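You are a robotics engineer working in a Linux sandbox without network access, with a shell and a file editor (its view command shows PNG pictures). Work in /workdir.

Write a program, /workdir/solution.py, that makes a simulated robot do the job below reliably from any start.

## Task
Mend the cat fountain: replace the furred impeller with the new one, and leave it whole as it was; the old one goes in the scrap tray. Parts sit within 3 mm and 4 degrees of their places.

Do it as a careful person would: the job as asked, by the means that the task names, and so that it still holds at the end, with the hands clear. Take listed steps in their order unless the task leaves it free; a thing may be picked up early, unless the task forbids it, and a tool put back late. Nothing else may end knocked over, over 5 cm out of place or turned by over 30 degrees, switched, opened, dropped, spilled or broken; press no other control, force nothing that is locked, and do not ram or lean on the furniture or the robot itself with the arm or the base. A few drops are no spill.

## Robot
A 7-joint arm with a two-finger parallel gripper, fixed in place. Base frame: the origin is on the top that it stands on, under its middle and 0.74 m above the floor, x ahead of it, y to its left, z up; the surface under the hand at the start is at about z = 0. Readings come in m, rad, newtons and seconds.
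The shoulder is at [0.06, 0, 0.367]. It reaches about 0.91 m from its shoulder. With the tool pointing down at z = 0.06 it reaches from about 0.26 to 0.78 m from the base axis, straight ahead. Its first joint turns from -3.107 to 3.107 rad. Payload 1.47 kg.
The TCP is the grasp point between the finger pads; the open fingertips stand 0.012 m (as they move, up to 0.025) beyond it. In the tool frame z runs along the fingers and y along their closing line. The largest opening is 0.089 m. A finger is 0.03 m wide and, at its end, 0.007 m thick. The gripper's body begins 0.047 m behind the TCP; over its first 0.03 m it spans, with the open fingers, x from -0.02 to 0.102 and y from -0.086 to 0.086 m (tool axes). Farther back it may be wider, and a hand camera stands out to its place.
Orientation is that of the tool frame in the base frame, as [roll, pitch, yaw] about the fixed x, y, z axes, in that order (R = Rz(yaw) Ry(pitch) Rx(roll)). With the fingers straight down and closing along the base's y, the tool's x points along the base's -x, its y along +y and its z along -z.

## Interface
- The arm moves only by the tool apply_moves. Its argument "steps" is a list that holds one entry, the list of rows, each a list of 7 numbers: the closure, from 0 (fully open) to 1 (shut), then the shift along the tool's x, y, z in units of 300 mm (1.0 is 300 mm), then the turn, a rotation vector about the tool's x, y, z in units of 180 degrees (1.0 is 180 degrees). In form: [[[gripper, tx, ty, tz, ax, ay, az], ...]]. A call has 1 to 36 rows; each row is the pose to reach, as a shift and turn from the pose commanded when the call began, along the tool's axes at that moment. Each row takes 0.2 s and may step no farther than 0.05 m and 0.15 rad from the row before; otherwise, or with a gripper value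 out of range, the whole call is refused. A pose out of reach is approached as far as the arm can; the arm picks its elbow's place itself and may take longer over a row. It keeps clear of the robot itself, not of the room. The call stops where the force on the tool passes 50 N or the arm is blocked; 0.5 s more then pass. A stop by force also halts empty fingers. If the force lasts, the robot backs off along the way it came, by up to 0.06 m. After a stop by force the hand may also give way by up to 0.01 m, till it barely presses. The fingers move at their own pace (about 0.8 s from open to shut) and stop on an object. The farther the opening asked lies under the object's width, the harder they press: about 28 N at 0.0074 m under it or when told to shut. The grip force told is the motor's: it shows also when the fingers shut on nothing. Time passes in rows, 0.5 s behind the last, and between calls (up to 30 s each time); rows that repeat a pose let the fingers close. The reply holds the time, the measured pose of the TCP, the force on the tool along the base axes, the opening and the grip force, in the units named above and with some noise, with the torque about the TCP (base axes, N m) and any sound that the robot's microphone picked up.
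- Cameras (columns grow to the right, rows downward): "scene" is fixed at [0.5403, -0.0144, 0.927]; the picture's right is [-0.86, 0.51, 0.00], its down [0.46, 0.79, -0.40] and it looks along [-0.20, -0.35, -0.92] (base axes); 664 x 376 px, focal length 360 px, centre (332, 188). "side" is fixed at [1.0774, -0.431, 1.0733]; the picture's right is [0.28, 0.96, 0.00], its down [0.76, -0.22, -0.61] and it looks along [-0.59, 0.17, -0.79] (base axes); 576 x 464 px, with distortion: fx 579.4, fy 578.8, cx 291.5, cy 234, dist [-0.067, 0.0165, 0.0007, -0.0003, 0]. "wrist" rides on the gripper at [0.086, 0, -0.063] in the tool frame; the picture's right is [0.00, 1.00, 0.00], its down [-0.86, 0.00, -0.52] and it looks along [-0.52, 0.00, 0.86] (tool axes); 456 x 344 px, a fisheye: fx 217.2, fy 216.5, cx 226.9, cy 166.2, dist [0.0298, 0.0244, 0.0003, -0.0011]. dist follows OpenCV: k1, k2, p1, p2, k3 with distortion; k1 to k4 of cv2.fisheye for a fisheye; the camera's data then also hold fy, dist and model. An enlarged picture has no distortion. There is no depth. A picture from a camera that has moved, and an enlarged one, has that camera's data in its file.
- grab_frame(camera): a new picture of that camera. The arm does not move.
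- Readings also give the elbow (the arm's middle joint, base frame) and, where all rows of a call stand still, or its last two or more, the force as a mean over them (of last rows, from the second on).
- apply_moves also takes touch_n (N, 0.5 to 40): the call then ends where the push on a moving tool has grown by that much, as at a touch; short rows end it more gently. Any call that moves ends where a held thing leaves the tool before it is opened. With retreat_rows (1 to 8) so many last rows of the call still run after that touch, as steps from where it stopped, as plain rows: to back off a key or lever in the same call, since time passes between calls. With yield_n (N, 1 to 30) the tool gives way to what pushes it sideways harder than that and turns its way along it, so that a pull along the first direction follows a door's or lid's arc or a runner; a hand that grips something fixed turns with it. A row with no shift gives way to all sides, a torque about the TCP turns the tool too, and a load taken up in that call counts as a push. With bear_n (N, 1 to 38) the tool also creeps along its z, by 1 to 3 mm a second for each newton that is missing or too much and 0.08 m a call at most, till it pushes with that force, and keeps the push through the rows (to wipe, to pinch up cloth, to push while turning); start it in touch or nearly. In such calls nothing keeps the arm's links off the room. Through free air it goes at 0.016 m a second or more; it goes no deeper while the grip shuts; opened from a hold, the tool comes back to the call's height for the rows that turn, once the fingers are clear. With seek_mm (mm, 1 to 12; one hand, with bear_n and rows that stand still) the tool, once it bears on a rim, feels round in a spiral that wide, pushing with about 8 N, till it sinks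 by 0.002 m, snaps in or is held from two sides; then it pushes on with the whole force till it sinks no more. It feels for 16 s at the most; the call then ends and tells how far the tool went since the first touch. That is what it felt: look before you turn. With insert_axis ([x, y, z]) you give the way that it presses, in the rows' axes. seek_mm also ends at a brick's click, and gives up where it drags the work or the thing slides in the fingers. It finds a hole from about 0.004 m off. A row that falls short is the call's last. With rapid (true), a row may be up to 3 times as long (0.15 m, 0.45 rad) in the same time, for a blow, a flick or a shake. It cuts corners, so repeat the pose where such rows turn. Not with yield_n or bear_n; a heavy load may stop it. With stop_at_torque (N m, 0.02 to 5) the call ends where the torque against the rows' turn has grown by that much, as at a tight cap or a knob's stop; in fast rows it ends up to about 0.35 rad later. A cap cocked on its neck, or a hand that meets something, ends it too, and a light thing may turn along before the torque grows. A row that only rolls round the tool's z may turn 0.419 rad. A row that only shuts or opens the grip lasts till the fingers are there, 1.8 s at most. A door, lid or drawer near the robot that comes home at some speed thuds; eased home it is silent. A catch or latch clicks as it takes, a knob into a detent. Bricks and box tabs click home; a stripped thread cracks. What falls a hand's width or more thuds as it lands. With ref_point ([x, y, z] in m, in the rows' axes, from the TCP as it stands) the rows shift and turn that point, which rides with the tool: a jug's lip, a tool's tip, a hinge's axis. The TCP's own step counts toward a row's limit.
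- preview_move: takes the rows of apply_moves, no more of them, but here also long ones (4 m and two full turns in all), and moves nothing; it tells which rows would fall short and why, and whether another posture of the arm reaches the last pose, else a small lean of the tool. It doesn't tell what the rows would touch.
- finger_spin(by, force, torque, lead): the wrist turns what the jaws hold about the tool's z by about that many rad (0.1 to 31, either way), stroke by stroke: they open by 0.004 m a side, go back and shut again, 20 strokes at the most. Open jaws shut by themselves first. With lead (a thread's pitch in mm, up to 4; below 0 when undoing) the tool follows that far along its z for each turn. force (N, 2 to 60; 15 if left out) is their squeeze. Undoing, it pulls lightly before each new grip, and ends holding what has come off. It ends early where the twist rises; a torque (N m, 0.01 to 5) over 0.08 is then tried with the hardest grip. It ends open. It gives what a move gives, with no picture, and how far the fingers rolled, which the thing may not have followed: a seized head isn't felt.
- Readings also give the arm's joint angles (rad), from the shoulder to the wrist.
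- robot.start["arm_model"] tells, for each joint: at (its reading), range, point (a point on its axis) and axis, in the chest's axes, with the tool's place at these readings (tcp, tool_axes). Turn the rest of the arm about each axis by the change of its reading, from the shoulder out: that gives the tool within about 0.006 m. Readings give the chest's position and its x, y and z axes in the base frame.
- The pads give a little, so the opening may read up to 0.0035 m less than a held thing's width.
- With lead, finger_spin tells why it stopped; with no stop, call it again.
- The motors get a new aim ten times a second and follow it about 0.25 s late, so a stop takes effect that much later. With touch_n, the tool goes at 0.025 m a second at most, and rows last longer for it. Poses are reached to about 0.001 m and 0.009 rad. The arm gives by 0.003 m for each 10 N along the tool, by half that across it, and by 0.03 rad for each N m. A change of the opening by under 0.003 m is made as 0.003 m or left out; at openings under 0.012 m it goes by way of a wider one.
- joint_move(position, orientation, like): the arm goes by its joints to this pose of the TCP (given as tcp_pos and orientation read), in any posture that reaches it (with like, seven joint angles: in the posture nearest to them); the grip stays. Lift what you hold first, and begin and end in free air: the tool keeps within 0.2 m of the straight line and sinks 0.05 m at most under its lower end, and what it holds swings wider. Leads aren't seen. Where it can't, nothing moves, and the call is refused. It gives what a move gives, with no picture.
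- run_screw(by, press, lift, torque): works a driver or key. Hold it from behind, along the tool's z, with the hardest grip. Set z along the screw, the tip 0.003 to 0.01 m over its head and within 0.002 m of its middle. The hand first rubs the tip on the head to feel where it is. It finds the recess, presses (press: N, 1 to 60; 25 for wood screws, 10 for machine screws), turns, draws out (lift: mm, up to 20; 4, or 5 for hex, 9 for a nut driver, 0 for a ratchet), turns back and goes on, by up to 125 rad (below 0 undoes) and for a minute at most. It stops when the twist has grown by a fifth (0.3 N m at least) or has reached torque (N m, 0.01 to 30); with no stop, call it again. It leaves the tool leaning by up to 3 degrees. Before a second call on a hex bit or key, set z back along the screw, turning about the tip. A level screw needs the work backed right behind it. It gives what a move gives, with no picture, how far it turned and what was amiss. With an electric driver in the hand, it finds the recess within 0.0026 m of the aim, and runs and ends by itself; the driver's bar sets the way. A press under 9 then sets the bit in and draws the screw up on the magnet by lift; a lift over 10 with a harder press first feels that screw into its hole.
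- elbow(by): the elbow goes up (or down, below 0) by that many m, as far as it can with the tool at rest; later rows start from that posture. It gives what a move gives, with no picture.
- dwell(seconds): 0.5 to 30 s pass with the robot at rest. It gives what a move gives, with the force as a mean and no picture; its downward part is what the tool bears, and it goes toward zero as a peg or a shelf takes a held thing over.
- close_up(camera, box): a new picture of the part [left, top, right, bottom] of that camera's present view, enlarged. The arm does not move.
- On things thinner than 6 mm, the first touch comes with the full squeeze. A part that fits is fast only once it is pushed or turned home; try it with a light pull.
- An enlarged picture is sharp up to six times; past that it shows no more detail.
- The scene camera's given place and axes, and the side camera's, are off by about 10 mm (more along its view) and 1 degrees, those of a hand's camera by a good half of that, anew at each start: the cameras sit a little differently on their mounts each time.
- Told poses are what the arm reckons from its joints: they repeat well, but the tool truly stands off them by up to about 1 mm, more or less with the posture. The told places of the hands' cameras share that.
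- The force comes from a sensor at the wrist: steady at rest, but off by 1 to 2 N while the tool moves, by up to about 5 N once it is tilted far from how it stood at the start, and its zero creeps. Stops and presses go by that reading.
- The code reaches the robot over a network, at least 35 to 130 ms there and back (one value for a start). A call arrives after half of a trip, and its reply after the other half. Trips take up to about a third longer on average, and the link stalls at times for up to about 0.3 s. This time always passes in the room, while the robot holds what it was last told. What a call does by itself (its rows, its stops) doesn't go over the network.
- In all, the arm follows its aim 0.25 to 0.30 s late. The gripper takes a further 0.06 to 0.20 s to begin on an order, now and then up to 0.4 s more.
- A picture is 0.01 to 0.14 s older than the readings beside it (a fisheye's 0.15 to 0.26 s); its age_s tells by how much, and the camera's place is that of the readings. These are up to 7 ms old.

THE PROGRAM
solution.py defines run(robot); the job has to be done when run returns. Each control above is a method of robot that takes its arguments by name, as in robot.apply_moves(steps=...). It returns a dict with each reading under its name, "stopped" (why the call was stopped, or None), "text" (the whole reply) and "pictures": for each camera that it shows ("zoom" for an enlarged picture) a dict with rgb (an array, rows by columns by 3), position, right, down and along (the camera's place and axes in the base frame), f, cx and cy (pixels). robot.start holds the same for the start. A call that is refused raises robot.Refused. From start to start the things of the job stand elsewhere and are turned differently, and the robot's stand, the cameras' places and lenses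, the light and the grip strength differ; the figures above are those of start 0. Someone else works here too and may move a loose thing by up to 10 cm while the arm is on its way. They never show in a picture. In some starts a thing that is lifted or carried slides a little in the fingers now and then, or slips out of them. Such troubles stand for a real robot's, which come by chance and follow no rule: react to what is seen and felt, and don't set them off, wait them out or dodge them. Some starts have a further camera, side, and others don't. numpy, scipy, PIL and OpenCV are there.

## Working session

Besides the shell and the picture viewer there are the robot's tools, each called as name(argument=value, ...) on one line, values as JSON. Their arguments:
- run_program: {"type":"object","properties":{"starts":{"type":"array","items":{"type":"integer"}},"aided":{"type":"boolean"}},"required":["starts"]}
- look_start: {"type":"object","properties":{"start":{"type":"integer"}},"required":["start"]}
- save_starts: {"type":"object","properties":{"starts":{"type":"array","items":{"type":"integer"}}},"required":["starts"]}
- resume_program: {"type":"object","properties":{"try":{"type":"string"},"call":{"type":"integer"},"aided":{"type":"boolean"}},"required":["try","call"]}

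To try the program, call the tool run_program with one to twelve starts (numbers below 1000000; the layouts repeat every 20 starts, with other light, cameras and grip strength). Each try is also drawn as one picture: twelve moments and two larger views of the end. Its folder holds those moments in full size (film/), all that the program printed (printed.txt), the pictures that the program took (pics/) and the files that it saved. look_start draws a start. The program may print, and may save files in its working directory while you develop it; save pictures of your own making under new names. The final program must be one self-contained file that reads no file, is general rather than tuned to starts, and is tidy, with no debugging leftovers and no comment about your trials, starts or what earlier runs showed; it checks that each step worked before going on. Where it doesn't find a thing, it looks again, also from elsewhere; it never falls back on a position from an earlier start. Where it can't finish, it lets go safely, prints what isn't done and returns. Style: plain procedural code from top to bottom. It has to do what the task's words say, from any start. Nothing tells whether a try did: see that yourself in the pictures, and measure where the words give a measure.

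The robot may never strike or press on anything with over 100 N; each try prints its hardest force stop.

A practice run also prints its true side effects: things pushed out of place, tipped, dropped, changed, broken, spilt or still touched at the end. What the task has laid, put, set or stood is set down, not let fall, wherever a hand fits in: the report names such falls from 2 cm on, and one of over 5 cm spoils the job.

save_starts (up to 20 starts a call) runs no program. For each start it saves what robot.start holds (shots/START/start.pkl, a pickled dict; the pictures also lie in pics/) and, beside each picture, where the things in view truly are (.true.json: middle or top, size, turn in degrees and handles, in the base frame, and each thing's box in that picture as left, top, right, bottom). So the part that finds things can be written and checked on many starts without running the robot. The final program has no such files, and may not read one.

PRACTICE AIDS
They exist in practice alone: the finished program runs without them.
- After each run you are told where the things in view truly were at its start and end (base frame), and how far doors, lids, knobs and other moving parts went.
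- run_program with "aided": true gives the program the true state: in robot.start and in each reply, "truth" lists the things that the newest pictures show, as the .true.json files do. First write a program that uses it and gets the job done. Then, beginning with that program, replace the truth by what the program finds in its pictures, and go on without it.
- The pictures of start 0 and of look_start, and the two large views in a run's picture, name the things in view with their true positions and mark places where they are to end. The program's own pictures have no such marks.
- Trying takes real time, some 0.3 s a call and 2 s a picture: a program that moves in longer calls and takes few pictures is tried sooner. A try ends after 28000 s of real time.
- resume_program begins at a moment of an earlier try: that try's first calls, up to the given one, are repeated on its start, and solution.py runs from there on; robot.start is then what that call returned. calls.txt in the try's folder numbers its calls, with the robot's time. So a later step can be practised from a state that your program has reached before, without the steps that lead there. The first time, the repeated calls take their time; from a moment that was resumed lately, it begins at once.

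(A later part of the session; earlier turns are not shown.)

```bash
cd /workdir && cat fin/c_shapes.py fin/d_see.py
```

```text
# ---------------------------------------------------------------- shapes

def arc(radius, z, start=0.0, end=2 * np.pi, count=49):
    angles = np.linspace(start, end, count)
    return np.stack([radius * np.cos(angles), radius * np.sin(angles), np.full(count, z)], axis=1)


def drum(*rims):
    """The convex body between some (radius, height) rims."""
    return np.vstack([arc(radius, z)[:-1] for radius, z in rims])


def block(xs, ys, zs):
    return np.stack(np.meshgrid(xs, ys, zs, indexing='ij'), axis=-1).reshape(-1, 3).astype(float)


def repeat(shade, piece, fold):
    return [(shade, piece @ rot_z(k * 2 * np.pi / fold).T) for k in range(fold)]


def impeller_shape(stem_shade, vane_tops):
    vanes = [(2, block((0, 0.0107), (-0.0008, 0.0008), (0.0157, top)) @ rot_z(k * np.pi / 3).T)
             for k, top in enumerate(vane_tops)]
    return [(stem_shade, drum((0.0072, 0), (0.0072, 0.0135))), (2, drum((0.0109, 0.0135), (0.0109, 0.0157))),
            (2, drum((0.0031, 0.0157), (0.0031, 0.0265))), *vanes]


PETAL = np.vstack([block([0.0211], (-0.0053, 0.0053), (0.0205, 0.0296)), block([0.024], [0], (0.0205, 0.0296))])
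FILTER_PAD = np.vstack([arc(0.0625, 0.009, 0.015, np.pi / 3 - 0.015, 9), [0.0016, 0.0009, 0.009]])

# Each thing as convex pieces from the foot up: (shade, corners). A higher shade has more of its tint.
SHAPES = {
    'spout': [(1, drum((0.0138, 0), (0.0138, 0.0205))), (1, drum((0.0218, 0.0205), (0.0218, 0.0296))),
              *repeat(1, PETAL, 10), (1, drum((0.0065, 0.029), (0.0065, 0.031)))],
    'dish': [(1, drum((0.09, 0.006), (0.09, 0.014))), *repeat(0, arc(0.0024, 0.01, count=13) + [0.072, 0, 0], 18),
             (1, drum((0.0245, 0.01), (0.0245, 0.026)))],
    'filter': [(1, drum((0.0664, 0.009))), *repeat(0, FILTER_PAD, 6), (1, drum((0.0195, 0.009), (0.0195, 0.022)))],
    'carrier': [(1, drum((0.0778, 0.0126))), *repeat(2, block((0.0303, 0.0701), (-0.00125, 0.00125), [0.0035]), 24),
                (1, drum((0.0135, 0.0035), (0.0135, 0.03)))],
    'cover': [(1, drum((0.0258, 0), (0.0258, 0.027), (0.0247, 0.0283))),
              (1, drum((0.0078, 0.028), (0.0078, 0.0878), (0.0068, 0.0893)))],
    'old impeller': impeller_shape(2, (0.0265, 0.0265, 0.019) * 2),
    'new impeller': impeller_shape(1, (0.0265,) * 6),
    'pump': [(1, drum((0.0266, 0.0054), (0.0266, 0.02))), (1, drum((0.0222, 0.02), (0.0222, 0.027))),
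             (2, drum((0.0082, 0.027)))],
    'riser': [(1, drum((0.0078, 0), (0.0078, 0.0148), (0.0068, 0.0163)))],
    'tray': [(1, np.vstack([block((-0.054, 0.054), (-0.033, 0.033), (0, 0.022)),
                            block((-0.048, 0.048), (-0.039, 0.039), (0, 0.022))]))],
}
PLAIN = {'dish': SHAPES['dish'][:1], 'carrier': SHAPES['carrier'][:1],
         'filter': [SHAPES['filter'][0], (0, drum((0.0625, 0.009))), SHAPES['filter'][-1]]}
ROBOT = [block(*zip(STAND_LOW - 0.01, STAND_HIGH + 0.01)), SHOULDER * FLAT + drum((0.08, 0), (0.08, 0.35))]


def corners_of(name, pose):
    return pose[0] + np.vstack([corners for _, corners in SHAPES[name]]) @ pose[1].T


def middle_of(name, pose):
    return pose[0] + pose[1][:, 2] * PARTS[name]['height'] / 2


def hand_shape(width):
    """The fingers, their links and the palm as convex pieces in tool axes, drawn a little too large."""
    half, end = width / 2, fingertip(width)
    pieces = [block((-0.016, 0.016), (half - 0.0008, half + 0.008), (end + 0.0005, end - 0.05)),
              block((-0.016, 0.016), (half, half + 0.014), (end - 0.019, end - 0.05)),
              np.vstack([block((-0.018, 0.018), (half + 0.002, half + 0.024), (end - 0.04, end - 0.05)),
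                         block((-0.018, 0.018), (0.004, 0.03), [-0.085])]),
              np.vstack([block((-0.014, 0.014), (half + 0.02, half + 0.044), (end - 0.06, end - 0.07)),
                         block((-0.014, 0.014), (0.03, 0.05), [-0.10])])]
    palm = block((-0.04, 0.04), (-0.055, 0.055), (-0.064, -0.09))
    return [piece * [1, side, 1] for piece in pieces for side in (-1, 1)] + [palm]


# ---------------------------------------------------------------- seeing

def camera_pose(view, mount=None):
    """Place and axes (right, down, along) of a view's camera, with the wrist camera's mount put right."""
    axes = np.array([view['right'], view['down'], view['along']]).T
    if not view['on hand']:
        return view['position'], axes
    mount = world['mount'] if mount is None else mount
    return view['position'] + axes @ mount[:3], axes @ rot(mount[3:])


def project(view, points, mount=None):
    position, axes = camera_pose(view, mount)
    c = (points - position) @ axes
    out = np.hypot(c[..., 0], c[..., 1]) + 1e-9
    k = np.append(view.get('dist', []), np.zeros(5))
    if view.get('model') == 'fisheye':
        angle = np.minimum(np.arctan2(out, c[..., 2]), 1.6)
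        radius = angle * np.polyval([k[3], k[2], k[1], k[0], 1], angle ** 2)
    else:
        slope = np.minimum(out / np.maximum(c[..., 2], 1e-6), 1.8)
        radius = slope * np.polyval([k[4], k[1], k[0], 1], slope ** 2)
    return c[..., :2] * (radius / out)[..., None] * [view['f'], view.get('fy', view['f'])] + [view['cx'], view['cy']]


def sample(image, pixels, order=1):
    return ndimage.map_coordinates(image, [pixels[..., 1], pixels[..., 0]], order=order, mode='nearest')


def paint(canvas, corners, value):
    cv2.fillConvexPoly(canvas, cv2.convexHull(np.round(corners * 16).astype(np.int32)), value, shift=4)


def make_view(picture, tool=None, width=OPENING):
    """A picture with its colours as logarithms and a mask of what the hand leaves open."""
    view = dict(picture, log=np.log(picture['rgb'].astype(np.float32) + 20), tints={})
    view['on hand'] = tool is not None
    view['open'] = np.zeros(picture['rgb'].shape[:2], np.uint8)
    view['open'][2:-2, 2:-2] = 1
    if view.get('model') == 'fisheye':
        rows, columns = np.indices(view['open'].shape)
        view['open'][np.hypot(columns - view['cx'], rows - view['cy']) > 1.1 * view['f']] = 0
        view['open'][rows > view['cy'] + 0.64 * view['f']] = 0
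    if tool is not None:
        for piece in hand_shape(width):
            shares = np.linspace(0, 1, 4)[:, None, None, None]
            edges = (piece[:, None] * shares + piece * (1 - shares)).reshape(-1, 3)
            paint(view['open'], project(view, tool[0] + edges @ tool[1].T), 0)
    return view


def without(view, bodies):
    """A view in which some convex bodies, given by their corners, are masked as well."""
    hidden = np.zeros_like(view['open'])
    for corners in bodies:
        paint(hidden, project(view, corners), 1)
    return dict(view, open=view['open'] * (1 - cv2.dilate(hidden, np.ones((5, 5), np.uint8))), tints={})


def tinted(view, name, blur, kind='tint'):
    """The picture in the tint of a thing, blurred by so many pixels, without what is masked."""
    part, blur = PARTS[name], 2 ** (round(2 * np.log2(max(blur, 0.7))) / 2)
    tint = part['seated_tint'] if name in seated and 'seated_tint' in part else part.get(kind, part['tint'])
    if (tint, blur) not in view['tints']:
        shown = view['open'].astype(np.float32) + 1e-5
        image, weight = (cv2.GaussianBlur(layer, (0, 0), blur)
                         for layer in (view['log'] @ np.float32(tint) * shown, shown))
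        view['tints'][tint, blur] = image / weight
    return view['tints'][tint, blur]


def screened(view, points):
    """Which points lie behind the basin's wall or down in the pump."""
    if 'pump' not in where or apart(points, where['pump'][0]).min() > 0.2:
        return np.zeros(len(points), bool)
    rays = points + np.multiply.outer(np.linspace(0, 0.5, 24), view['position'] - points)
    return ((cylinder_gap(rays, where['pump'], BASIN_RADIUS, BASIN_HEIGHT, BASIN_BORE + 0.003).min(axis=0) < 0)
            | (cylinder_gap(points, where['pump'], 0.015, PARTS['pump']['height']) < -0.001))


def outline(view, name, pose, count=300, plain=False):
    """Points on the edges that a thing shows in a view, and picture directions towards less of its tint.

    plain leaves out the holes, spokes and slots of the big parts. Also gives the share of it that is in view.
    """
    pieces = SHAPES[name]
    if plain and name in PLAIN:
        pieces = PLAIN[name]
    cuts = np.cumsum([len(corners) for _, corners in pieces])[:-1]
    local = np.vstack([corners for _, corners in pieces])
    pixels = project(view, pose[0] + local @ pose[1].T)
    low, zoom = pixels.min(axis=0), 480 / max(np.ptp(pixels, axis=0).max(), 1)
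    drawn = (pixels - low) * zoom + 10
    layers = list(zip(pieces, np.split(drawn, cuts)))
    from_above = (camera_pose(view)[0] - pose[0]) @ pose[1][:, 2] > PARTS[name]['height'] / 2
    canvas, sides = np.zeros((500, 500), np.uint8), []
    for (shade, corners), flat in layers if from_above else layers[::-1]:
        paint(canvas, flat, shade)
        hull = cv2.convexHull(flat.astype(np.float32), returnPoints=False).ravel()
        both = np.hstack([corners, flat])[hull]
        sides.append(np.stack([both, np.roll(both, -1, axis=0)], axis=1))
    sides = np.concatenate(sides)
    along = sides[:, 1] - sides[:, 0]
    lengths = np.linalg.norm(along[:, 3:], axis=1) + 1e-9
    marks = (np.arange(2 * count) + 0.5) * lengths.sum() / (2 * count)
    side = np.searchsorted(np.cumsum(lengths), marks)
    spots = sides[side, 1] - along[side] * ((np.cumsum(lengths)[side] - marks) / lengths[side])[:, None]
    normals = along[side, :2:-1] * [1, -1] / lengths[side, None]
    inner, outer = (sample(canvas, spots[:, 3:] + away * normals, 0).astype(int) for away in (-1.8, 1.8))
    shown = (inner != outer) & (sample(view['open'], (spots[:, 3:] - 10) / zoom + low, 0) > 0)
    shown &= ~screened(view, pose[0] + spots[:, :3] @ pose[1].T)
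    share = shown.sum() / max((inner != outer).sum(), 1)
    return spots[shown, :3], (normals * np.sign(inner - outer)[:, None])[shown], share


def pixel_size(view, place):
    """Metres to a pixel, at a place."""
    return np.linalg.norm(place - view['position']) / view['f']


def find_edges(view, name, pixels, normals, reach):
    """For each outline point, how far out the nearest fitting edge lies (pixels), and how clear it is (0 to 1)."""
    step = max(reach / 8, 0.5)
    image = tinted(view, name, step)
    offsets = np.arange(-11, 12) * step
    profile = sample(image, pixels[:, None] + offsets[:, None] * normals[:, None])
    drop = profile[:, :-2] - profile[:, 2:]
    peak = (drop[:, 1:-1] >= drop[:, :-2]) & (drop[:, 1:-1] > drop[:, 2:])
    worth = np.sqrt(np.maximum(drop[:, 1:-1], 0)) * peak * np.exp(-0.5 * (offsets[2:-2] / reach) ** 2)
    best = worth.argmax(axis=1) + 1
    before, top, after = (drop[np.arange(len(best)), best + k] for k in (-1, 0, 1))
    offset = offsets[best + 1] + step * np.clip(0.5 * (after - before) / np.maximum(2 * top - before - after, 1e-6), -1, 1)
    found, across = pixels + offset[:, None] * normals, normals[:, ::-1] * [step, -step]
    askew = sample(image, found + across) - sample(image, found - across)
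    clear = np.clip(top / 0.06 - 0.25, 0, 1) * (worth.max(axis=1) > 0) * (np.abs(askew) < 0.7 * top)
    return offset, clear * sample(view['open'], found, 0)


def nudged(pose, change, axes, name):
    """A pose shifted, and turned about the thing's middle, along the given axes."""
    middle = middle_of(name, pose)
    turn = rot(axes @ change[3:6])
    return middle + axes @ change[:3] + turn @ (pose[0] - middle), turn @ pose[1]


def fit(name, views, guess, spread, axes=np.eye(3), reach=0.006, plain=False, mount_spread=0.0):
    """Lay a thing's outline on the edges in some views. Gives its pose and the share of the outline that fits.

    spread: how far the guess may be off, in shift and turn along the axes. reach: how far to look for edges at first.
    """
    size_spread = 0.0005 / PARTS[name]['radius'] * (len(views) == 1)
    spread = np.concatenate([spread, [1.0, size_spread], np.repeat([0.006, 0.01], 3) * mount_spread])
    free = np.flatnonzero(spread)
    change, support = np.zeros(14), 0.0    # shift, turn, the edges' blur, size, and the camera's mount

    def place(view, local, x):
        p, R = nudged(guess, x, axes, name)
        return project(view, p + (1 + x[7]) * local @ R.T, world['mount'] + x[8:])

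    for narrow in (1, 1, 0.6, 0.6, 0.35, 0.2, 0.1, 0, 0):
        normal, pull, fitting = np.diag(spread[free] ** -2.0), -change[free] / spread[free] ** 2, []
        for view in views:
            local, normals, shown = outline(view, name, nudged(guess, change, axes, name), plain=plain)
            if len(local) < 12:
                continue
            pixels = place(view, local, change)
            span = max(max(narrow * reach, 0.0005) / pixel_size(view, guess[0]), 2.0)
            offset, clear = find_edges(view, name, pixels + change[6] * normals, normals, span)
            slopes = np.stack([np.sum((place(view, local, change + 1e-5 * np.eye(14)[k]) - pixels) * normals, axis=1) / 1e-5
                               + (k == 6) for k in free], axis=1)
            weight = clear / (1 + (offset / (0.4 * span)) ** 2) * 400 * shown / len(local) / span ** 2
            normal += slopes.T @ (slopes * weight[:, None])
            pull += slopes.T @ (weight * offset)
            fitting.append((np.mean(clear * (np.abs(offset) < 0.6 * span)), shown))
        if not fitting:
            break
        change[free] += np.linalg.solve(normal, pull)
        share, shown = np.transpose(fitting)
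        support = share @ shown / max(shown.sum(), 0.4)
    world['mount'] = world['mount'] + change[8:]
    return nudged(guess, change, axes, name), support


def refit(name, views, guess, spread, axes=np.eye(3)):
    """fit(), tried again from other turns about the thing's axis if the first result is poor."""
    period = 2 * np.pi / max(PARTS[name]['fold'], 1)
    spread = np.array(spread) * [1, 1, 1, 1, 1, PARTS[name]['fold'] > 0]
    best = fit(name, views, guess, spread, axes)
    count = min(int(period * PARTS[name]['radius'] / 0.008) + 2, 6) if PARTS[name]['fold'] else 1
    for turn, reach in [(0, 0.003), (0, 0.012), *((wrap(period * k / count, period), 0.006) for k in range(1, count))]:
        if best[1] > 0.8:
            break
        best = max(best, fit(name, views, (guess[0], guess[1] @ rot_z(turn)), spread, axes, reach),
                   key=lambda result: result[1])
    return best


def standing_out(name, views, places, count):
    """The places, some way apart, that show a spot of a thing's tint and size in all views."""
    size, votes = PARTS[name]['spot'], []
    for view in views:
        pixels = project(view, places)
        blur = size / pixel_size(view, places.mean(axis=0))
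        contrast = sample(tinted(view, name, blur, 'spot_tint') - tinted(view, name, 2.5 * blur, 'spot_tint'), pixels)
        votes.append(np.ma.array(contrast, mask=sample(view['open'], pixels, 0) == 0))
    votes = np.ma.array(votes)
    vote = ((votes.mean(axis=0) - votes.std(axis=0)) * np.minimum(votes.count(axis=0) / min(len(views), 3), 1)).filled(0)
    found = []
    while len(found) < count and vote.max() > 0.01:
        found.append(places[vote.argmax()])
        vote[np.linalg.norm(places - found[-1], axis=1) < PARTS[name]['radius'] + 0.015] = 0
    return found


def attitudes(name, most_tilt):
    """Rotations of a thing whose axes are spread evenly, up to a tilt."""
    step = 0.25 if name in DISCS or name == 'tray' else 0.4
    turns = np.arange(12) * np.pi / 12 if name == 'tray' else [0.0]
    return [rot([lean * np.cos(way), lean * np.sin(way), 0]) @ rot_z(turn)
            for lean in np.arange(0, most_tilt + 0.01, step) for turn in turns
            for way in np.linspace(0, 2 * np.pi, int(2 * np.pi * abs(np.sin(lean)) / step) + 1, endpoint=False)]


def recognise(name, views, middle, most_tilt):
    """The best pose of a thing near a place, and the share of its outline that fits."""
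    step = PARTS[name]['radius'] / 16 + 0.002
    steps = np.arange(-3, 4) * step
    if not most_tilt:
        shifts = block(steps, steps, [0.0])
    elif name in DISCS:
        shifts = block(*[np.arange(-6, 7) * step] * 2, np.arange(0.01, 0.115, step) - middle[2])
    else:
        shifts = block(steps, steps, steps)
    seeds = []
    for R in attitudes(name, most_tilt):
        foot = middle - R[:, 2] * PARTS[name]['height'] / 2
        feet = foot + shifts[shifts[:, 2] >= min(-0.008 - corners_of(name, (foot, R))[:, 2].min(), shifts[:, 2].max())]
        score = np.zeros(len(feet))
        for view in views:
            local, normals, shown = outline(view, name, (foot, R), 40, plain=True)
            blur = 0.7 * step / pixel_size(view, middle)
            pixels = project(view, local @ R.T + feet[:, None])
            inner, outer = (sample(tinted(view, name, blur), pixels + away * normals, 0) for away in (-blur, blur))
            score += shown * np.tanh((inner - outer) / 0.25).sum(axis=1) / max(len(local), 1)
        seeds.append((score.max(), (feet[score.argmax()], R)))
    spread = [0.02, 0.02, 0.02, 0.3, 0.3, 0.3] if most_tilt else [0.02, 0.02, 0.002, 0.005, 0.005, 0.3]
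    best = (None, -1.0)
    for _, seed in sorted(seeds, key=lambda scored: -scored[0])[:8]:
        rough, _ = fit(name, views, seed, np.array(spread) * [1, 1, 1, 1, 1, name == 'tray'], seed[1], 2 * step, plain=True)
        best = max(best, refit(name, views, rough, spread, rough[1]), key=lambda result: result[1])
        if best[1] > 0.85:
            break
    return best
```

```bash
cd /workdir && cat fin/f_bench.py fin/g_plan.py
```

```text
# ---------------------------------------------------------------- the bench

def colours(view):
    """Brightness, warmth and greenness of a view's pixels."""
    return cv2.GaussianBlur(view['log'], (0, 0), 1.2) @ np.float32([[0, 0.6, -1], [1, 0.4, 1], [0, -1, 0]])


def glaring(view):
    return cv2.blur(view['rgb'][..., :2], (3, 3)).min(axis=2) > 240


def wood_colour(views, foot):
    """The bench around the fountain: lines for its warmth and greenness by brightness, and whether it glares."""
    ring, seen = foot * FLAT + np.vstack([arc(radius, 0.0, count=150) for radius in (0.12, 0.135, 0.15, 0.17)]), []
    for view in views:
        pixels = project(view, ring)
        pixels = np.round(pixels[sample(view['open'], pixels, 0) > 0]).astype(int)
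        seen.append(np.dstack([colours(view), glaring(view)])[pixels[:, 1], pixels[:, 0]])
    seen = np.vstack(seen)
    glares, seen = seen[:, 3].mean() > 0.03, seen[seen[:, 3] == 0, :3]
    light = np.stack([np.ones(len(seen)), seen[:, 0]], axis=1)
    miss = seen[:, 1:] - np.median(seen[:, 1:], axis=0)
    for tolerance in (0.08, 0.06, 0.05, 0.04):
        near = np.abs(miss).max(axis=1) < tolerance
        lines = np.linalg.lstsq(light[near], seen[near, 1:], rcond=None)[0]
        miss = seen[:, 1:] - light @ lines
    return lines, glares


def bare_wood(view, lines, glares):
    """Mask of the pixels that show the bare bench."""
    colour = colours(view)
    warm, green = np.moveaxis(colour[..., 1:] - lines[0] - colour[..., :1] * lines[1], -1, 0)
    if glares:
        glare = glaring(view) & (warm < 0.1)
        warm, green = warm * ~glare, green * ~glare
    shade = np.clip(np.median(colour[..., 0][np.hypot(warm, green) < 0.03]) - colour[..., 0], 0, 1)
    likely = ((warm > -0.035 - 0.6 * shade * abs(lines[1, 0])) & (warm < 0.12 + 0.2 * shade)
              & (np.abs(green) < 0.04 + 0.04 * shade))
    labels = np.where(likely, cv2.GC_PR_FGD, cv2.GC_PR_BGD).astype(np.uint8)
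    labels[(view['open'] == 0) | (np.abs(green) > 0.15) | (warm < -0.25)] = cv2.GC_BGD
    layers = np.dstack([colour[..., 0] * 60 - 120, warm * 400 + 128, green * 400 + 128])
    cv2.grabCut(np.clip(layers, 0, 255).astype(np.uint8), labels, None, np.zeros((1, 65)), np.zeros((1, 65)), 2,
                cv2.GC_INIT_WITH_MASK)
    return cv2.erode(np.uint8(labels == cv2.GC_PR_FGD), np.ones((3, 3), np.uint8))


def find_leaflet(views, foot):
    """The pose of the leaflet's lower edge: where a leaning board of its size shows the same print in all views."""
    points, prints = block(*[np.arange(-0.55, 0.55, 0.007)] * 2, np.arange(0.025, 0.25, 0.007)), []
    for view in views:
        grey = view['log'][..., 1]
        detail = np.tanh(15 * (cv2.GaussianBlur(grey, (0, 0), 1.2) - cv2.GaussianBlur(grey, (0, 0), 2.4)))
        prints.append(sample(detail * cv2.erode(view['open'], np.ones((7, 7))), project(view, foot + points), 0))
    agreement = np.sum(prints, axis=0) ** 2 - np.sum(np.square(prints), axis=0)
    strong = (np.abs(agreement) > 1) & (radial(foot + points) > 0.2)
    points, agreement = points[strong], np.sign(agreement[strong]) * np.abs(agreement[strong]) ** 0.5
    best, step = (0.2, None), 0.005
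    for R in rot_z(np.arange(0, 2 * np.pi, 0.015)):
        x, y, z = (points @ R).T
        row, column = np.round(np.array([x + z * LEAFLET_SLOPE, y]) / step).astype(int) + 200
        votes = np.bincount(row * 400 + column, agreement, 400 ** 2).reshape(400, 400)[:185]
        sharp = np.tanh((cv2.blur(votes, (3, 3)) - cv2.blur(votes, (3, 11))) / 8)
        score = cv2.blur(sharp, (round(LEAFLET_WIDTH / step) + 3, 1))
        if score.max() > best[0]:
            row, column = np.unravel_index(score.argmax(), score.shape)
            best = score.max(), (foot + R @ [(row - 200) * step, (column - 200) * step, 0], R)
    if best[1] is None:
        raise Stuck('the leaflet was not found')
    return best[1]


def known_bodies(but=None):
    """The basin and the things whose places are known, as convex bodies."""
    basin = where['pump'][0] + drum((BASIN_RADIUS + 0.005, 0), (BASIN_RADIUS + 0.005, 0.08))
    return [basin, *(corners_of(name, pose) for name, pose in where.items() if name != but)]


def map_bench(views):
    """Map the bench top, and the clutter on it: a place is free where some view shows wood or leaflet through it."""
    foot = where['pump'][0]
    corner = (foot - CELL * (np.array(GRID) // 2)) * FLAT
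    cells = corner + CELL * np.moveaxis(np.indices(GRID), 0, -1)
    known = ROBOT + known_bodies()
    edge, R = find_leaflet([without(view, known) for view in views], foot)
    face = edge + np.array([[-z * LEAFLET_SLOPE, y, z] for z in (0, LEAFLET_HEIGHT)
                            for y in np.linspace(-1, 1, 9) * (LEAFLET_WIDTH / 2 + 0.005)]) @ R.T
    x, y, z = np.moveaxis((cells - edge) @ R, -1, 0)
    ahead, beside = x + z * LEAFLET_SLOPE, np.abs(y) - LEAFLET_WIDTH / 2
    masked, free = [without(view, [face]) for view in views], np.zeros(GRID, bool)
    wood, pixels = wood_colour(masked, foot), [project(view, cells) for view in views]
    for view, rest, at in zip(views, masked, pixels):
        free |= sample(bare_wood(rest, *wood), at, 0) > 0
        free |= (sample(view['open'] - rest['open'], at, 0) > 0) & (ahead > 0)
    patches, _ = ndimage.label(ndimage.binary_opening(free[..., 0]))
    top = np.zeros(GRID[:2], np.uint8)
    paint(top, np.argwhere(patches == 1 + np.bincount(patches.ravel())[1:].argmax())[:, ::-1], 1)
    inland = ndimage.distance_transform_edt(top) * CELL

    # Things stand where they hide the bench top from two views or more; they block the room under them.
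    seen, hiding = np.zeros(GRID, int), np.zeros(GRID, int)
    for view, at in zip(masked, pixels):
        shown, eye = sample(without(view, known)['open'], at, 0), view['position']
        behind = eye + (cells - eye) * (eye[2] / (eye[2] - cells[..., 2:]))
        seen += shown
        hiding += shown * (sample(inland, (behind - corner)[..., 1::-1] / CELL, 0) > 0.015)
    solid = ndimage.binary_opening(~free & (hiding > 1) & ((beside > 0.04) | (ahead > 0.07)), np.ones((2, 2, 2)))
    pieces, _ = ndimage.label(
        ~free & (seen > 0) & (ndimage.distance_transform_edt(~solid.any(axis=2)) * CELL < 0.04)[..., None])
    blocked = np.isin(pieces, pieces[..., :10][solid[..., :10]])
    blocked = np.logical_or.accumulate(blocked[..., ::-1], axis=2)[..., ::-1] | (radial(cells) < 0.08)

    # The leaflet leans back towards the wall, which runs along the bench's edge and has a sill.
    blocked |= (ahead < 0.006) & (x > -0.24) & (beside < 0.012)
    blocked = np.pad(blocked, ((0, 0), (0, 0), (0, 8))) | ((inland < 0.06) & (x[..., 0] < 0))[..., None]
    distance = ndimage.distance_transform_edt(~blocked) - ndimage.distance_transform_edt(blocked)
    world.update(corner=corner, inland=inland, leaflet=face, clutter=(distance - np.sign(distance) / 2) * CELL)


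def on_bench(points):
    """Which points lie over the bench top and within the arm's reach."""
    inland = sample(world['inland'], (points - world['corner'])[..., 1::-1] / CELL, 0)
    return (inland > 0) & (radial(points) > 0.16) & (radial(points) < 0.85)


def clutter_gap(points):
    """Distance of points from what stands about on the bench."""
    return ndimage.map_coordinates(world['clutter'], np.moveaxis((points - world['corner']) / CELL, -1, 0),
                                   order=1, mode='nearest')


def things_gap(points, ignore=()):
    """Distance of points from the robot's stand, the basin, the tray and the parts."""
    gaps = [joint_gap(*np.moveaxis(np.maximum(STAND_LOW - points, points - STAND_HIGH), -1, 0)),
            cylinder_gap(points, where['pump'], BASIN_RADIUS + 0.002, BASIN_HEIGHT, BASIN_BORE)]
    for name, pose in where.items():
        part = PARTS[name]
        if name == 'tray':
            across = np.abs((points - pose[0]) @ pose[1][:, :2])
            wall = np.maximum((across - TRAY_OUTSIDE).max(axis=-1), (TRAY_INSIDE - across).min(axis=-1))
            gaps.append(joint_gap(wall, points[..., 2] - part['height']))
        elif name not in ignore:
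            gaps += [cylinder_gap(points, pose, part['radius'], part['body']),
                     cylinder_gap(points, pose, part['width'] / 2, part['height'])]
    return np.min(gaps, axis=0)


# ---------------------------------------------------------------- planning

def hand_points(width):
    """Points on the outside of the hand, in tool axes."""
    half, end = width / 2, fingertip(width)
    points = []
    for side in (-1, 1):
        for x in (-0.015, 0.0, 0.015):
            points += [(x, side * (half + out), end - back)
                       for out, back in ((0, 0), (0.008, 0), (0.012, 0.025), (0.024, 0.04), (0.034, 0.06))]
            points += [(x * 1.3, side * (half + 0.042), z) for z in (-0.05, -0.08)]
        points += [(x, side * 0.018, z) for x in (0.07, 0.102) for z in (-0.047, -0.08)]
        points += [(x, side * 0.05, z) for x in (-0.038, 0.038) for z in (-0.065, -0.10, -0.14)]
        points += [(-0.062, side * 0.022, z) for z in (-0.09, -0.13)]
    points += [(0.086, 0.0, -0.045), (0.06, 0.0, -0.085), (0.04, 0.0, -0.06), (-0.04, 0.0, -0.06)]
    points += [(0.052 * np.cos(a), 0.052 * np.sin(a), z) for a in np.arange(8) * np.pi / 4 for z in (-0.17, -0.22)]
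    return np.array(points)


def part_points(name):
    """Points on the outside of a part, in its own axes."""
    part = PARTS[name]
    rims = [(part['radius'] * share, 0.0) for share in (0.25, 0.5, 0.75, 1)]
    rims += [(part['radius'], part['body']), (part['width'] / 2, part['height'])]
    return np.vstack([arc(radius, z, count=21)[1:] for radius, z in rims])


def carried(width):
    """Points on the hand and on what it holds, in tool axes."""
    if not arm['held']:
        return hand_points(width)
    foot, R = arm['grasp']
    return np.vstack([hand_points(PARTS[arm['held']]['width']), foot + part_points(arm['held']) @ R.T])


def wrist_point(p, R):
    """Where the forearm ends, for tool poses in rows."""
    z = R[..., 2]
    out = p - 0.247 * z - SHOULDER
    out = out - z * np.sum(out * z, axis=-1, keepdims=True)
    return p - 0.247 * z - 0.076 * out / np.linalg.norm(out, axis=-1, keepdims=True)


def stretch(p, R):
    return np.linalg.norm(wrist_point(p, R) - SHOULDER, axis=-1)


def awkwardness(p, R):
    """Grows as the wrist nears its stop, and as the tool lines up with the forearm. Infinite out of reach."""
    to_wrist, span = wrist_point(p, R) - SHOULDER, stretch(p, R)
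    bend = np.arccos(np.clip((span ** 2 + 0.3512 ** 2 - 0.2977 ** 2) / (2 * span * 0.3512), -1, 1))
    dip = np.arcsin(-to_wrist[..., 2] / span) + bend + 0.2226
    out = to_wrist * FLAT / np.linalg.norm(to_wrist * FLAT, axis=-1, keepdims=True)
    forearm = out * np.cos(dip)[..., None] - UP * np.sin(dip)[..., None]
    kink = np.arccos(np.clip(np.sum(forearm * R[..., 2], axis=-1), -1, 1))
    roll = wrap(facing(R) - bearing(p))
    cost = 0.1 * roll ** 2 + 5 * np.maximum(0.35 - kink, 0) + 20 * np.maximum(span - 0.62, 0)
    return np.where((span > 0.15) & (span < 0.639) & (np.abs(roll) < 2.5), cost, np.inf)


def room(p, R, local, ignore=()):
    """Least distances of points of the tool from the known things and from the clutter, for tool poses in rows."""
    points = p[..., None, :] + local @ np.swapaxes(R, -1, -2)
    wrist = wrist_point(p, R)[..., None, :]
    forearm = wrist + (SHOULDER + 0.25 * UP - wrist) * np.array([[0.0], [0.15], [0.3]])
    return [np.minimum(gap(points).min(axis=-1), gap(forearm).min(axis=-1) - 0.055)
            for gap in (lambda at: things_gap(at, ignore), clutter_gap)]


def ground_cost(p, R, width):
    lowest = p[..., 2] + (R[..., 2, :] @ hand_points(width).T).min(axis=-1)
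    return np.where(lowest > 0.0018, 200 * np.maximum(0.007 - lowest, 0), np.inf)


def pose_cost(p, R, width, ignore):
    """How unwelcome tool poses in rows are, together with the way down to them."""
    p, R = np.broadcast_arrays(p[..., None], R)
    p = p[..., 0]
    cost = np.maximum(awkwardness(p, R), awkwardness(p + 0.06 * UP, R)) + ground_cost(p, R, width)
    fine = np.isfinite(cost)
    things, clutter = np.minimum(*(room(p[fine] + rise * UP, R[fine], hand_points(width), ignore) for rise in (0, 0.06)))
    cost[fine] += (np.where(things > 0.003, 100 * np.maximum(0.02 - things, 0), np.inf)
                   + 80 * np.maximum(0.03 - clutter, 0))
    return cost


def tool_for(pose, grasp):
    """The tool poses that hold a part at some poses. grasp is the part's pose in tool axes."""
    R = pose[1] @ grasp[1].T
    return pose[0] - R @ grasp[0], R


def grasps(name):
    """Ways to hold a part, up to a turn about its axis, each with a cost."""
    part, found = PARTS[name], []
    end = fingertip(part['width'])
    for lean in np.arange(-5, 6) * 0.1:
        R = tool_down(0.0, lean)
        tcp = UP * (part['tip'] + 0.015 * abs(np.sin(lean))) - R[:, 2] * end
        found.append((6 * abs(lean) + 8 * max(abs(lean) - 0.2, 0), (-R.T @ tcp, R.T)))
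    if 'waist' in part and tilt(where[name][1]) > 0.3:
        for lean, aside, depth in block(np.arange(-18, 19) * 0.13, (-0.009, 0, 0.009), (0.011, 0.007, 0.004)):
            R = tool_down(0.0, lean)
            tcp = UP * part['waist'] - R @ [aside, 0, end - depth]
            if abs(lean) > 0.3:
                found.append((4 + 0.5 * abs(lean) + 40 * abs(aside) - 120 * depth, (-R.T @ tcp, R.T)))
    return found


def on_axis(place):
    """The things that stand one over the other at a place."""
    return [name for name, (foot, R) in where.items() if apart(foot, place) < 0.012 and tilt(R) < 0.1]


def bench_spots(name):
    """Free places for a part on the bench, or on a flat part that is needed later, and their costs."""
    radius, fountain = PARTS[name]['radius'], where['pump'][0]
    cells = np.argwhere(world['inland'] > max(0.8 * radius, 0.05))
    feet, inland = world['corner'] + CELL * np.pad(cells, ((0, 0), (0, 1))), world['inland'][tuple(cells.T)]
    free = np.min([np.minimum(clutter_gap(feet + z * UP), things_gap(feet + z * UP, [name]))
                   for z in np.arange(0, 0.11, 0.02)], axis=0)
    for foot, size in [*world['avoid'], (fountain, BASIN_RADIUS), (where['tray'][0], TRAY_INSIDE[0])]:
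        free = np.minimum(free, apart(feet, foot) - size)
    free -= radius
    on_the_way = np.min([clutter_gap(fountain + share * (feet - fountain) + 0.13 * UP)
                         for share in np.linspace(0, 1, 12)], axis=0)
    costs = (2 * apart(feet, fountain) + 10 * np.maximum(np.abs(radial(feet) - 0.495) - 0.165, 0)
             + 10 * np.maximum(0.1 - inland, 0) + 100 * np.maximum(0.025 - free, 0)
             + 15 * np.maximum(radius + 0.01 - on_the_way, 0))
    if 'waist' in PARTS[name]:
        costs += 15 * np.maximum(0.08 - free, 0)
    usable = np.flatnonzero((free > 0.012) & (radial(feet) < 0.78) & (cells % 2 == 0).all(axis=1))
    best = usable[np.argsort(costs[usable])[:120]]
    feet, costs = list(feet[best]), list(costs[best])
    for below in STACK[STACK.index(name) + 1:-1] if name in STACK[1:] else ():
        foot, R = where[below]
        if below not in seated and tilt(R) < 0.1 and all(where[other][0][2] <= foot[2] for other in on_axis(foot)):
            feet.append(foot + PARTS[below]['height'] * UP)
            costs.append(1.6)
    return np.reshape(feet, (-1, 3)), np.array(costs)


def tray_spots():
    foot, R = where['tray']
    local = block(np.linspace(-0.024, 0.024, 5), (-0.01, 0.0, 0.01), [0.0])
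    return foot * FLAT + local @ R.T + TRAY_FLOOR * UP, 20 * np.linalg.norm(local, axis=1)


def resting(name, R):
    """Where a part's foot is when it rests on the origin in a rotation."""
    return -UP * corners_of(name, (np.zeros(3), R))[:, 2].min()


def best_end(name, grasp, R, spots):
    """The cheapest pose for a held part at one of some spots, turned at will about the upright, and its cost."""
    feet, costs = spots
    if not len(feet):
        return np.inf, None
    feet, turns = feet + (resting(name, R) if tilt(R) > 0.1 else 0), rot_z(np.arange(24) * np.pi / 12) @ R
    ignore = [name, *(other for foot in feet if foot[2] > 0.02 and tilt(R) < 0.1 for other in on_axis(foot))]
    cost = pose_cost(*tool_for((feet[:, None], turns), grasp), PARTS[name]['width'] + 0.016, ignore) + costs[:, None]
    spot, turn = np.unravel_index(cost.argmin(), cost.shape)
    return cost[spot, turn], (feet[spot], turns[turn])


def seat_of(name):
    return where['pump'][0] + PARTS[name]['seat'] * UP


def plan(name, goal):
    """How to take a part to its seat, the tray or the bench: the grasp, and the part's pose at the end."""
    part, (foot, R) = PARTS[name], where[name]
    width, fallen = part['width'] + 0.02, tilt(R) > 0.3
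    spins = np.arange(60) * np.pi / 30 + (np.arctan2(R[2, 1], R[2, 0]) if tilt(R) > 0.1 else 0)
    ribbing = 0.3 * (1 + np.cos(part['ribs'] * (spins + np.pi / 2))) if 'ribs' in part and not fallen else 0
    tilts = [(0.0, 0.0)]
    if fallen and 'waist' in part and goal != 'seat':
        tilts += [(0.0 if goal == 'tray' else 8.0, angle) for angle in (-1.4, 1.4, *[np.pi] * (goal == 'tray'))]
    options = []
    for cost, grasp in grasps(name):
        tools = tool_for((foot, R @ rot_z(spins)), grasp)
        taking = cost + ribbing + 3 * np.abs(tools[1][:, 2, 1]) + pose_cost(*tools, width, [name, *on_axis(foot)])
        for extra, angle in tilts:
            tipped = rot([0.0, angle, 0.0])
            least = taking.min() + extra + ground_cost(*tool_for((resting(name, tipped) * (angle != 0), tipped), grasp), width)
            if np.isfinite(least):
                options.append((least, grasp, taking + extra, tipped))
    best = (np.inf, None, None, None)
    if goal != 'seat':
        spots = tray_spots() if goal == 'tray' else bench_spots(name)
    for count, (least, grasp, taking, tipped) in enumerate(sorted(options, key=lambda option: option[0])):
        if least > best[0] - 0.3 or (count > 12 and np.isfinite(best[0])):
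            break
        if goal == 'seat':
            yaws = world['yaw'][name] + np.arange(6) * np.pi / 3 * (name == 'new impeller')
            turns = rot_z(np.add.outer(yaws, spins).ravel())
            cost = pose_cost(*tool_for((seat_of(name), turns), grasp), width, [name, *seated]) + np.tile(taking, 6)
            cost, spin, end = cost.min(), spins[cost.argmin() % 60], (seat_of(name), turns[cost.argmin()])
        else:
            cost, end = best_end(name, grasp, tipped, spots)
            cost, spin = cost + taking.min(), spins[taking.argmin()]
        if cost < best[0]:
            best = (cost, grasp, rot_z(-spin), end)
    cost, grasp, back, end = best
    if grasp is None:
        return None
    note('plan', name, goal, 'cost %.2f lean %.2f' % (cost, tilt(-grasp[1])), end[0].round(3), 'tilt %.1f' % tilt(end[1]))  #DEBUG
    return (grasp[0], grasp[1] @ back), (end[0], end[1] @ back)


def travel(p, R, width=None):
    """Go up as far as needed, across, and down to a tool pose."""
    start, local, routes = (arm['p'], arm['R']), carried(max(arm['width'], width or 0)), []
    for level in np.arange(min(start[0][2], p[2]), 0.45, 0.01):
        a, b = ((place * FLAT + max(place[2], level) * UP, turn) for place, turn in (start, (p, R)))
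        places, turns = map(np.array, zip(a, *swing(a, b, 30)))
        ground = places[:, 2] + (turns[:, 2] @ local.T).min(axis=1)
        from_ends = np.minimum(apart(places, a[0]), apart(places, b[0]))
        short = 0.0
        for gap, wanted in zip([*room(places, turns, local), ground], (0.016, 0.03, 0.035 if arm['held'] else 0.1)):
            ends = np.maximum(min(gap[0], gap[-1]) - 0.002, 0.005)
            short += max(np.max(np.minimum(wanted, ends + from_ends) - gap), 0.0)
        if stretch(places, turns).max() < 0.646 or not routes:
            routes.append((round(short, 3), level, a, b))
        if short < 0.0005:
            break
    short, level, a, b = min(routes, key=lambda route: route[:2])
    note('travel level %.3f short %.3f' % (level, short))  #DEBUG
    fine = a[0][2] < start[0][2] + 0.001 or move(a[0], rest=0)
    arm['width'] = width or arm['width']
    if b[0][2] < p[2] + 0.001:
        fine = fine and sweep_to(p, R)
    else:
        fine = fine and follow(glide(a, b)) and move(p, rest=2, touch_n=5)
    if not fine:
        world['avoid'].append((p, 0.02))
        shift_up(0.02, touch_n=10)
        raise Again('the arm did not get through')
    catch_up()
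```

```bash
cd /workdir && cat fin/h_look.py
```

```text
# ---------------------------------------------------------------- looking

def look(around=None):
    """A view from the wrist camera, enlarged if the given points take up little of its picture."""
    tool, box = measured(), None
    if around is not None:
        first = arm['robot'].start
        turn = tool[1] @ Rotation.from_euler('xyz', first['orientation']).as_matrix().T
        camera = dict(first['pictures']['wrist'], **{'on hand': True})
        camera.update({axis: turn @ camera[axis] for axis in ('right', 'down', 'along')},
                      position=tool[0] + turn @ (camera['position'] - np.array(first['tcp_pos'])))
        pixels, size = project(camera, around), np.array(camera['rgb'].shape[1::-1])
        half = max(np.ptp(pixels, axis=0).max() / 2, 38)
        if half < 115:
            middle = np.clip((pixels.min(axis=0) + pixels.max(axis=0)) / 2, half, size - half)
            box = [*(middle - half).tolist(), *(middle + half).tolist()]
    if box:
        reply = arm['robot'].close_up(camera='wrist', box=box)
    else:
        reply = arm['robot'].grab_frame(camera='wrist')
    store(reply, 'zoom' if box else 'wrist')  #DEBUG
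    return make_view(reply['pictures']['zoom' if box else 'wrist'], tool, arm['reply']['grip_width'])


def patch(middle, half, step, heights):
    """A grid of places around one."""
    steps = np.arange(-half, half + step / 2, step)
    return block(middle[0] + steps, middle[1] + steps, heights)


def overview(foot):
    """Views of the bench from high up around the fountain."""
    way, out, views = bearing(foot), min(radial(foot), 0.55), []
    rise()
    for place in ((out, -0.15, 0.4), (out + 0.02, 0.0, 0.45), (out, 0.15, 0.4),
                  (0.3, 0.15, 0.2), (0.26, 0.0, 0.1), (0.3, -0.15, 0.2)):
        sweep_to(*lookout(way, *place))
        views.append(look())
    return views


def find_fountain():
    """Look over the part of the bench that the scene camera shows. Gives the dish's pose."""
    scene = arm['robot'].start['pictures']['scene']
    way = bearing(np.array(scene['position']) - np.array(scene['along']) * scene['position'][2] / scene['along'][2])
    for aside in (0.0, 0.4, -0.4):
        untwist(way + aside)
        views = [look()]
        places = patch(arm['p'], 0.6, 0.01, [0.079])
        for middle in standing_out('dish', views, places[radial(places) > 0.25], 6):
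            pose, support = recognise('dish', views, middle, 0)
            note('fountain', pose[0].round(3), 'sup %.2f' % support)  #DEBUG
            if support > 0.4:
                return pose
    raise Stuck('the fountain was not found')


def survey():
    """Find the fountain, and from it how the wrist camera sits on its mount. Gives views of the bench."""
    for _ in range(3):
        world['mount'] = np.zeros(6)
        foot, R = find_fountain()
        way, near = bearing(foot), []
        p = foot - rot_z(way) @ [max(radial(foot) - 0.66, 0), 0, 0] + 0.115 * UP
        sweep_to(p + 0.12 * UP, tool_down(way + 2.1))
        for roll in (2.1, 0.7, -0.7, -2.1):
            move(p, tool_down(way + roll), rest=2)
            near.append(look())
        far = overview(foot)
        middle = np.median([recognise('dish', [view], foot + 0.013 * UP, 0)[0][0] for view in near], axis=0)
        dish, spread = (middle * FLAT + PARTS['dish']['seat'] * UP, R), [0.01, 0.01, 0.0002, 0.004, 0.004, 0.1]
        for views, reach in ((near, 0.016), (near, 0.008), (near + far, 0.006), (near + far, 0.004)):
            dish, support = fit('dish', views, dish, spread, reach=reach, mount_spread=1)
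        note('CALIB', (world['mount'] * 1000).round(1), 'sup %.2f' % support, off('dish', dish))  #DEBUG
        if support > 0.5:
            seated[:] = ['pump', 'old impeller', *STACK]
            where.update({name: (dish[0] * FLAT + PARTS[name]['seat'] * UP, rot_z(heading(dish[1]))) for name in seated})
            return far
    raise Stuck('the fountain is not seen well enough')


def views_of(place, size):
    """Two views of a place, near enough for a thing of that size, from where there is room for the arm."""
    way, out, views = bearing(place), np.clip(radial(place), 0.3, 0.62), []
    for roll in (-0.7, 0.7):
        R = rot_z(way) @ rot([0, -np.clip(2.5 * (radial(place) - out), -0.3, 0.45), 0]) @ tool_down(roll)
        near = SHOULDER * FLAT + rot_z(way) @ [out, 0, place[2] + 0.08 + size]
        inward = (where['pump'][0] - near) * FLAT
        points = np.array([near + share * inward + rise * UP for share in (0, 0.25, 0.5) for rise in np.arange(8) * 0.02])
        gaps = np.minimum(*room(points, np.array([R] * len(points)), hand_points(OPENING)))
        travel(points[np.argmax(np.minimum(gaps, 0.03) - 0.1 * np.linalg.norm(points - near, axis=1))], R, OPENING)
        views.append(look(place + block(*[(-size - 0.012, size + 0.012)] * 3)))
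    return views


def record(name, pose):
    """Note where a thing is. A seated part that is still level and at its height tells where the fountain is."""
    foot, R = where[name] = pose
    if name in seated and abs(foot[2] - PARTS[name]['seat']) < 0.004 and tilt(R) < 0.1:
        where.update({other: (foot * FLAT + PARTS[other]['seat'] * UP, rot_z(heading(where[other][1])))
                      for other in seated})
    elif name in seated:
        seated.remove(name)
    elif abs(foot[2]) < 0.003 and tilt(R) < 0.1:
        where[name] = foot * FLAT, rot_z(heading(R))


def search(name, views=None):
    """Find a thing anywhere on the bench, however it lies."""
    part, fountain = PARTS[name], where['pump'][0]
    last = middle_of(name, where[name]) if name in where else fountain
    standing = name in ('pump', 'tray')
    most_tilt = 0 if standing else 1.3 if name in DISCS else np.pi
    heights = part['height'] / 2 + np.arange(0, 0.001 if standing else 0.1, 0.012)
    for attempt in range(3):
        places = patch(last, 0.55 if views or attempt else 0.25, 0.005, heights)
        views = views or (overview(fountain) if attempt else views_of(last * FLAT, 0.13))
        others = known_bodies(name) if name in DISCS and attempt != 1 else []
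        spots = standing_out(name, [without(view, [*ROBOT, world['leaflet'], *others]) for view in views],
                             places[on_bench(places)], 4)
        best = (None, 0.0)
        for middle in [last * FLAT + 0.03 * UP] * (name in DISCS and not attempt) + spots:
            close, spot = views_of(middle, part['radius'] + 0.01), [middle]
            if name not in DISCS:
                around = patch(middle, 0.02, 0.002, heights if standing else middle[2] + np.arange(-12, 13) * 0.003)
                spot = standing_out(name, close, around[around[:, 2] > 0.004], 1)
            for place in spot:
                best = max(best, recognise(name, close, place, most_tilt), key=lambda result: result[1])
            note('search', name, middle.round(3), 'best %.2f' % best[1], best[0] and off(name, best[0]))  #DEBUG
            if best[1] > 0.65:
                break
        if best[1] > 0.5:
            return record(name, best[0])
        views = None
    raise Stuck(f'the {name} was not found')


def held_pose():
    p, R = measured()
    return p + R @ arm['grasp'][0], R @ arm['grasp'][1]


def pieces_of(name, pose):
    return [pose[0] + corners @ pose[1].T for _, corners in SHAPES[name]]


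def confirm(name, view=None):
    """Measure a thing where it is thought to be, and the riser if the thing is on it. Gives how far off it was."""
    foot, R = where[name]
    view = view or look(surroundings(name, where[name]))
    if arm['held']:
        view = without(view, pieces_of(arm['held'], held_pose()))
    above = [piece for other in on_axis(foot) if where[other][0][2] > foot[2] + 0.005 and name != 'tray'
             for piece in pieces_of(other, where[other])]
    spread = [0.008, 0.008, 0.0004, 0.01, 0.01, 0.3] if tilt(R) < 0.1 else [0.002, 0.002, 0.002, 0.05, 0.05, 0.1]
    pose, support = refit(name, [without(view, above)], (foot, R), spread, R)
    note('confirm', name, 'sup %.2f' % support, 'moved', ((pose[0] - foot) * 1000).round(1), off(name, pose))  #DEBUG
    if support < 0.45:
        raise Again(name)
    record(name, pose)
    if name in seated and name in DISCS:
        riser, support = fit('riser', [view], (seat_of('riser'), np.eye(3)), [0.002, 0.002, 0, 0, 0, 0], reach=0.003)
        note('riser sup %.2f' % support, ((riser[0] - seat_of('riser')) * 1000).round(1), off('cover', (riser[0] - 0.073 * UP, riser[1])))  #DEBUG
        if support > 0.45:
            where['pump'] = riser[0] * FLAT, riser[1]
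    return np.linalg.norm(middle_of(name, pose) - middle_of(name, (foot, R)))


def surroundings(name, pose):
    """Points around a thing, with a margin."""
    corners = corners_of(name, pose)[::5]
    return np.vstack([corners + shift for shift in 0.01 * np.vstack([np.eye(3), -np.eye(3)])])
```

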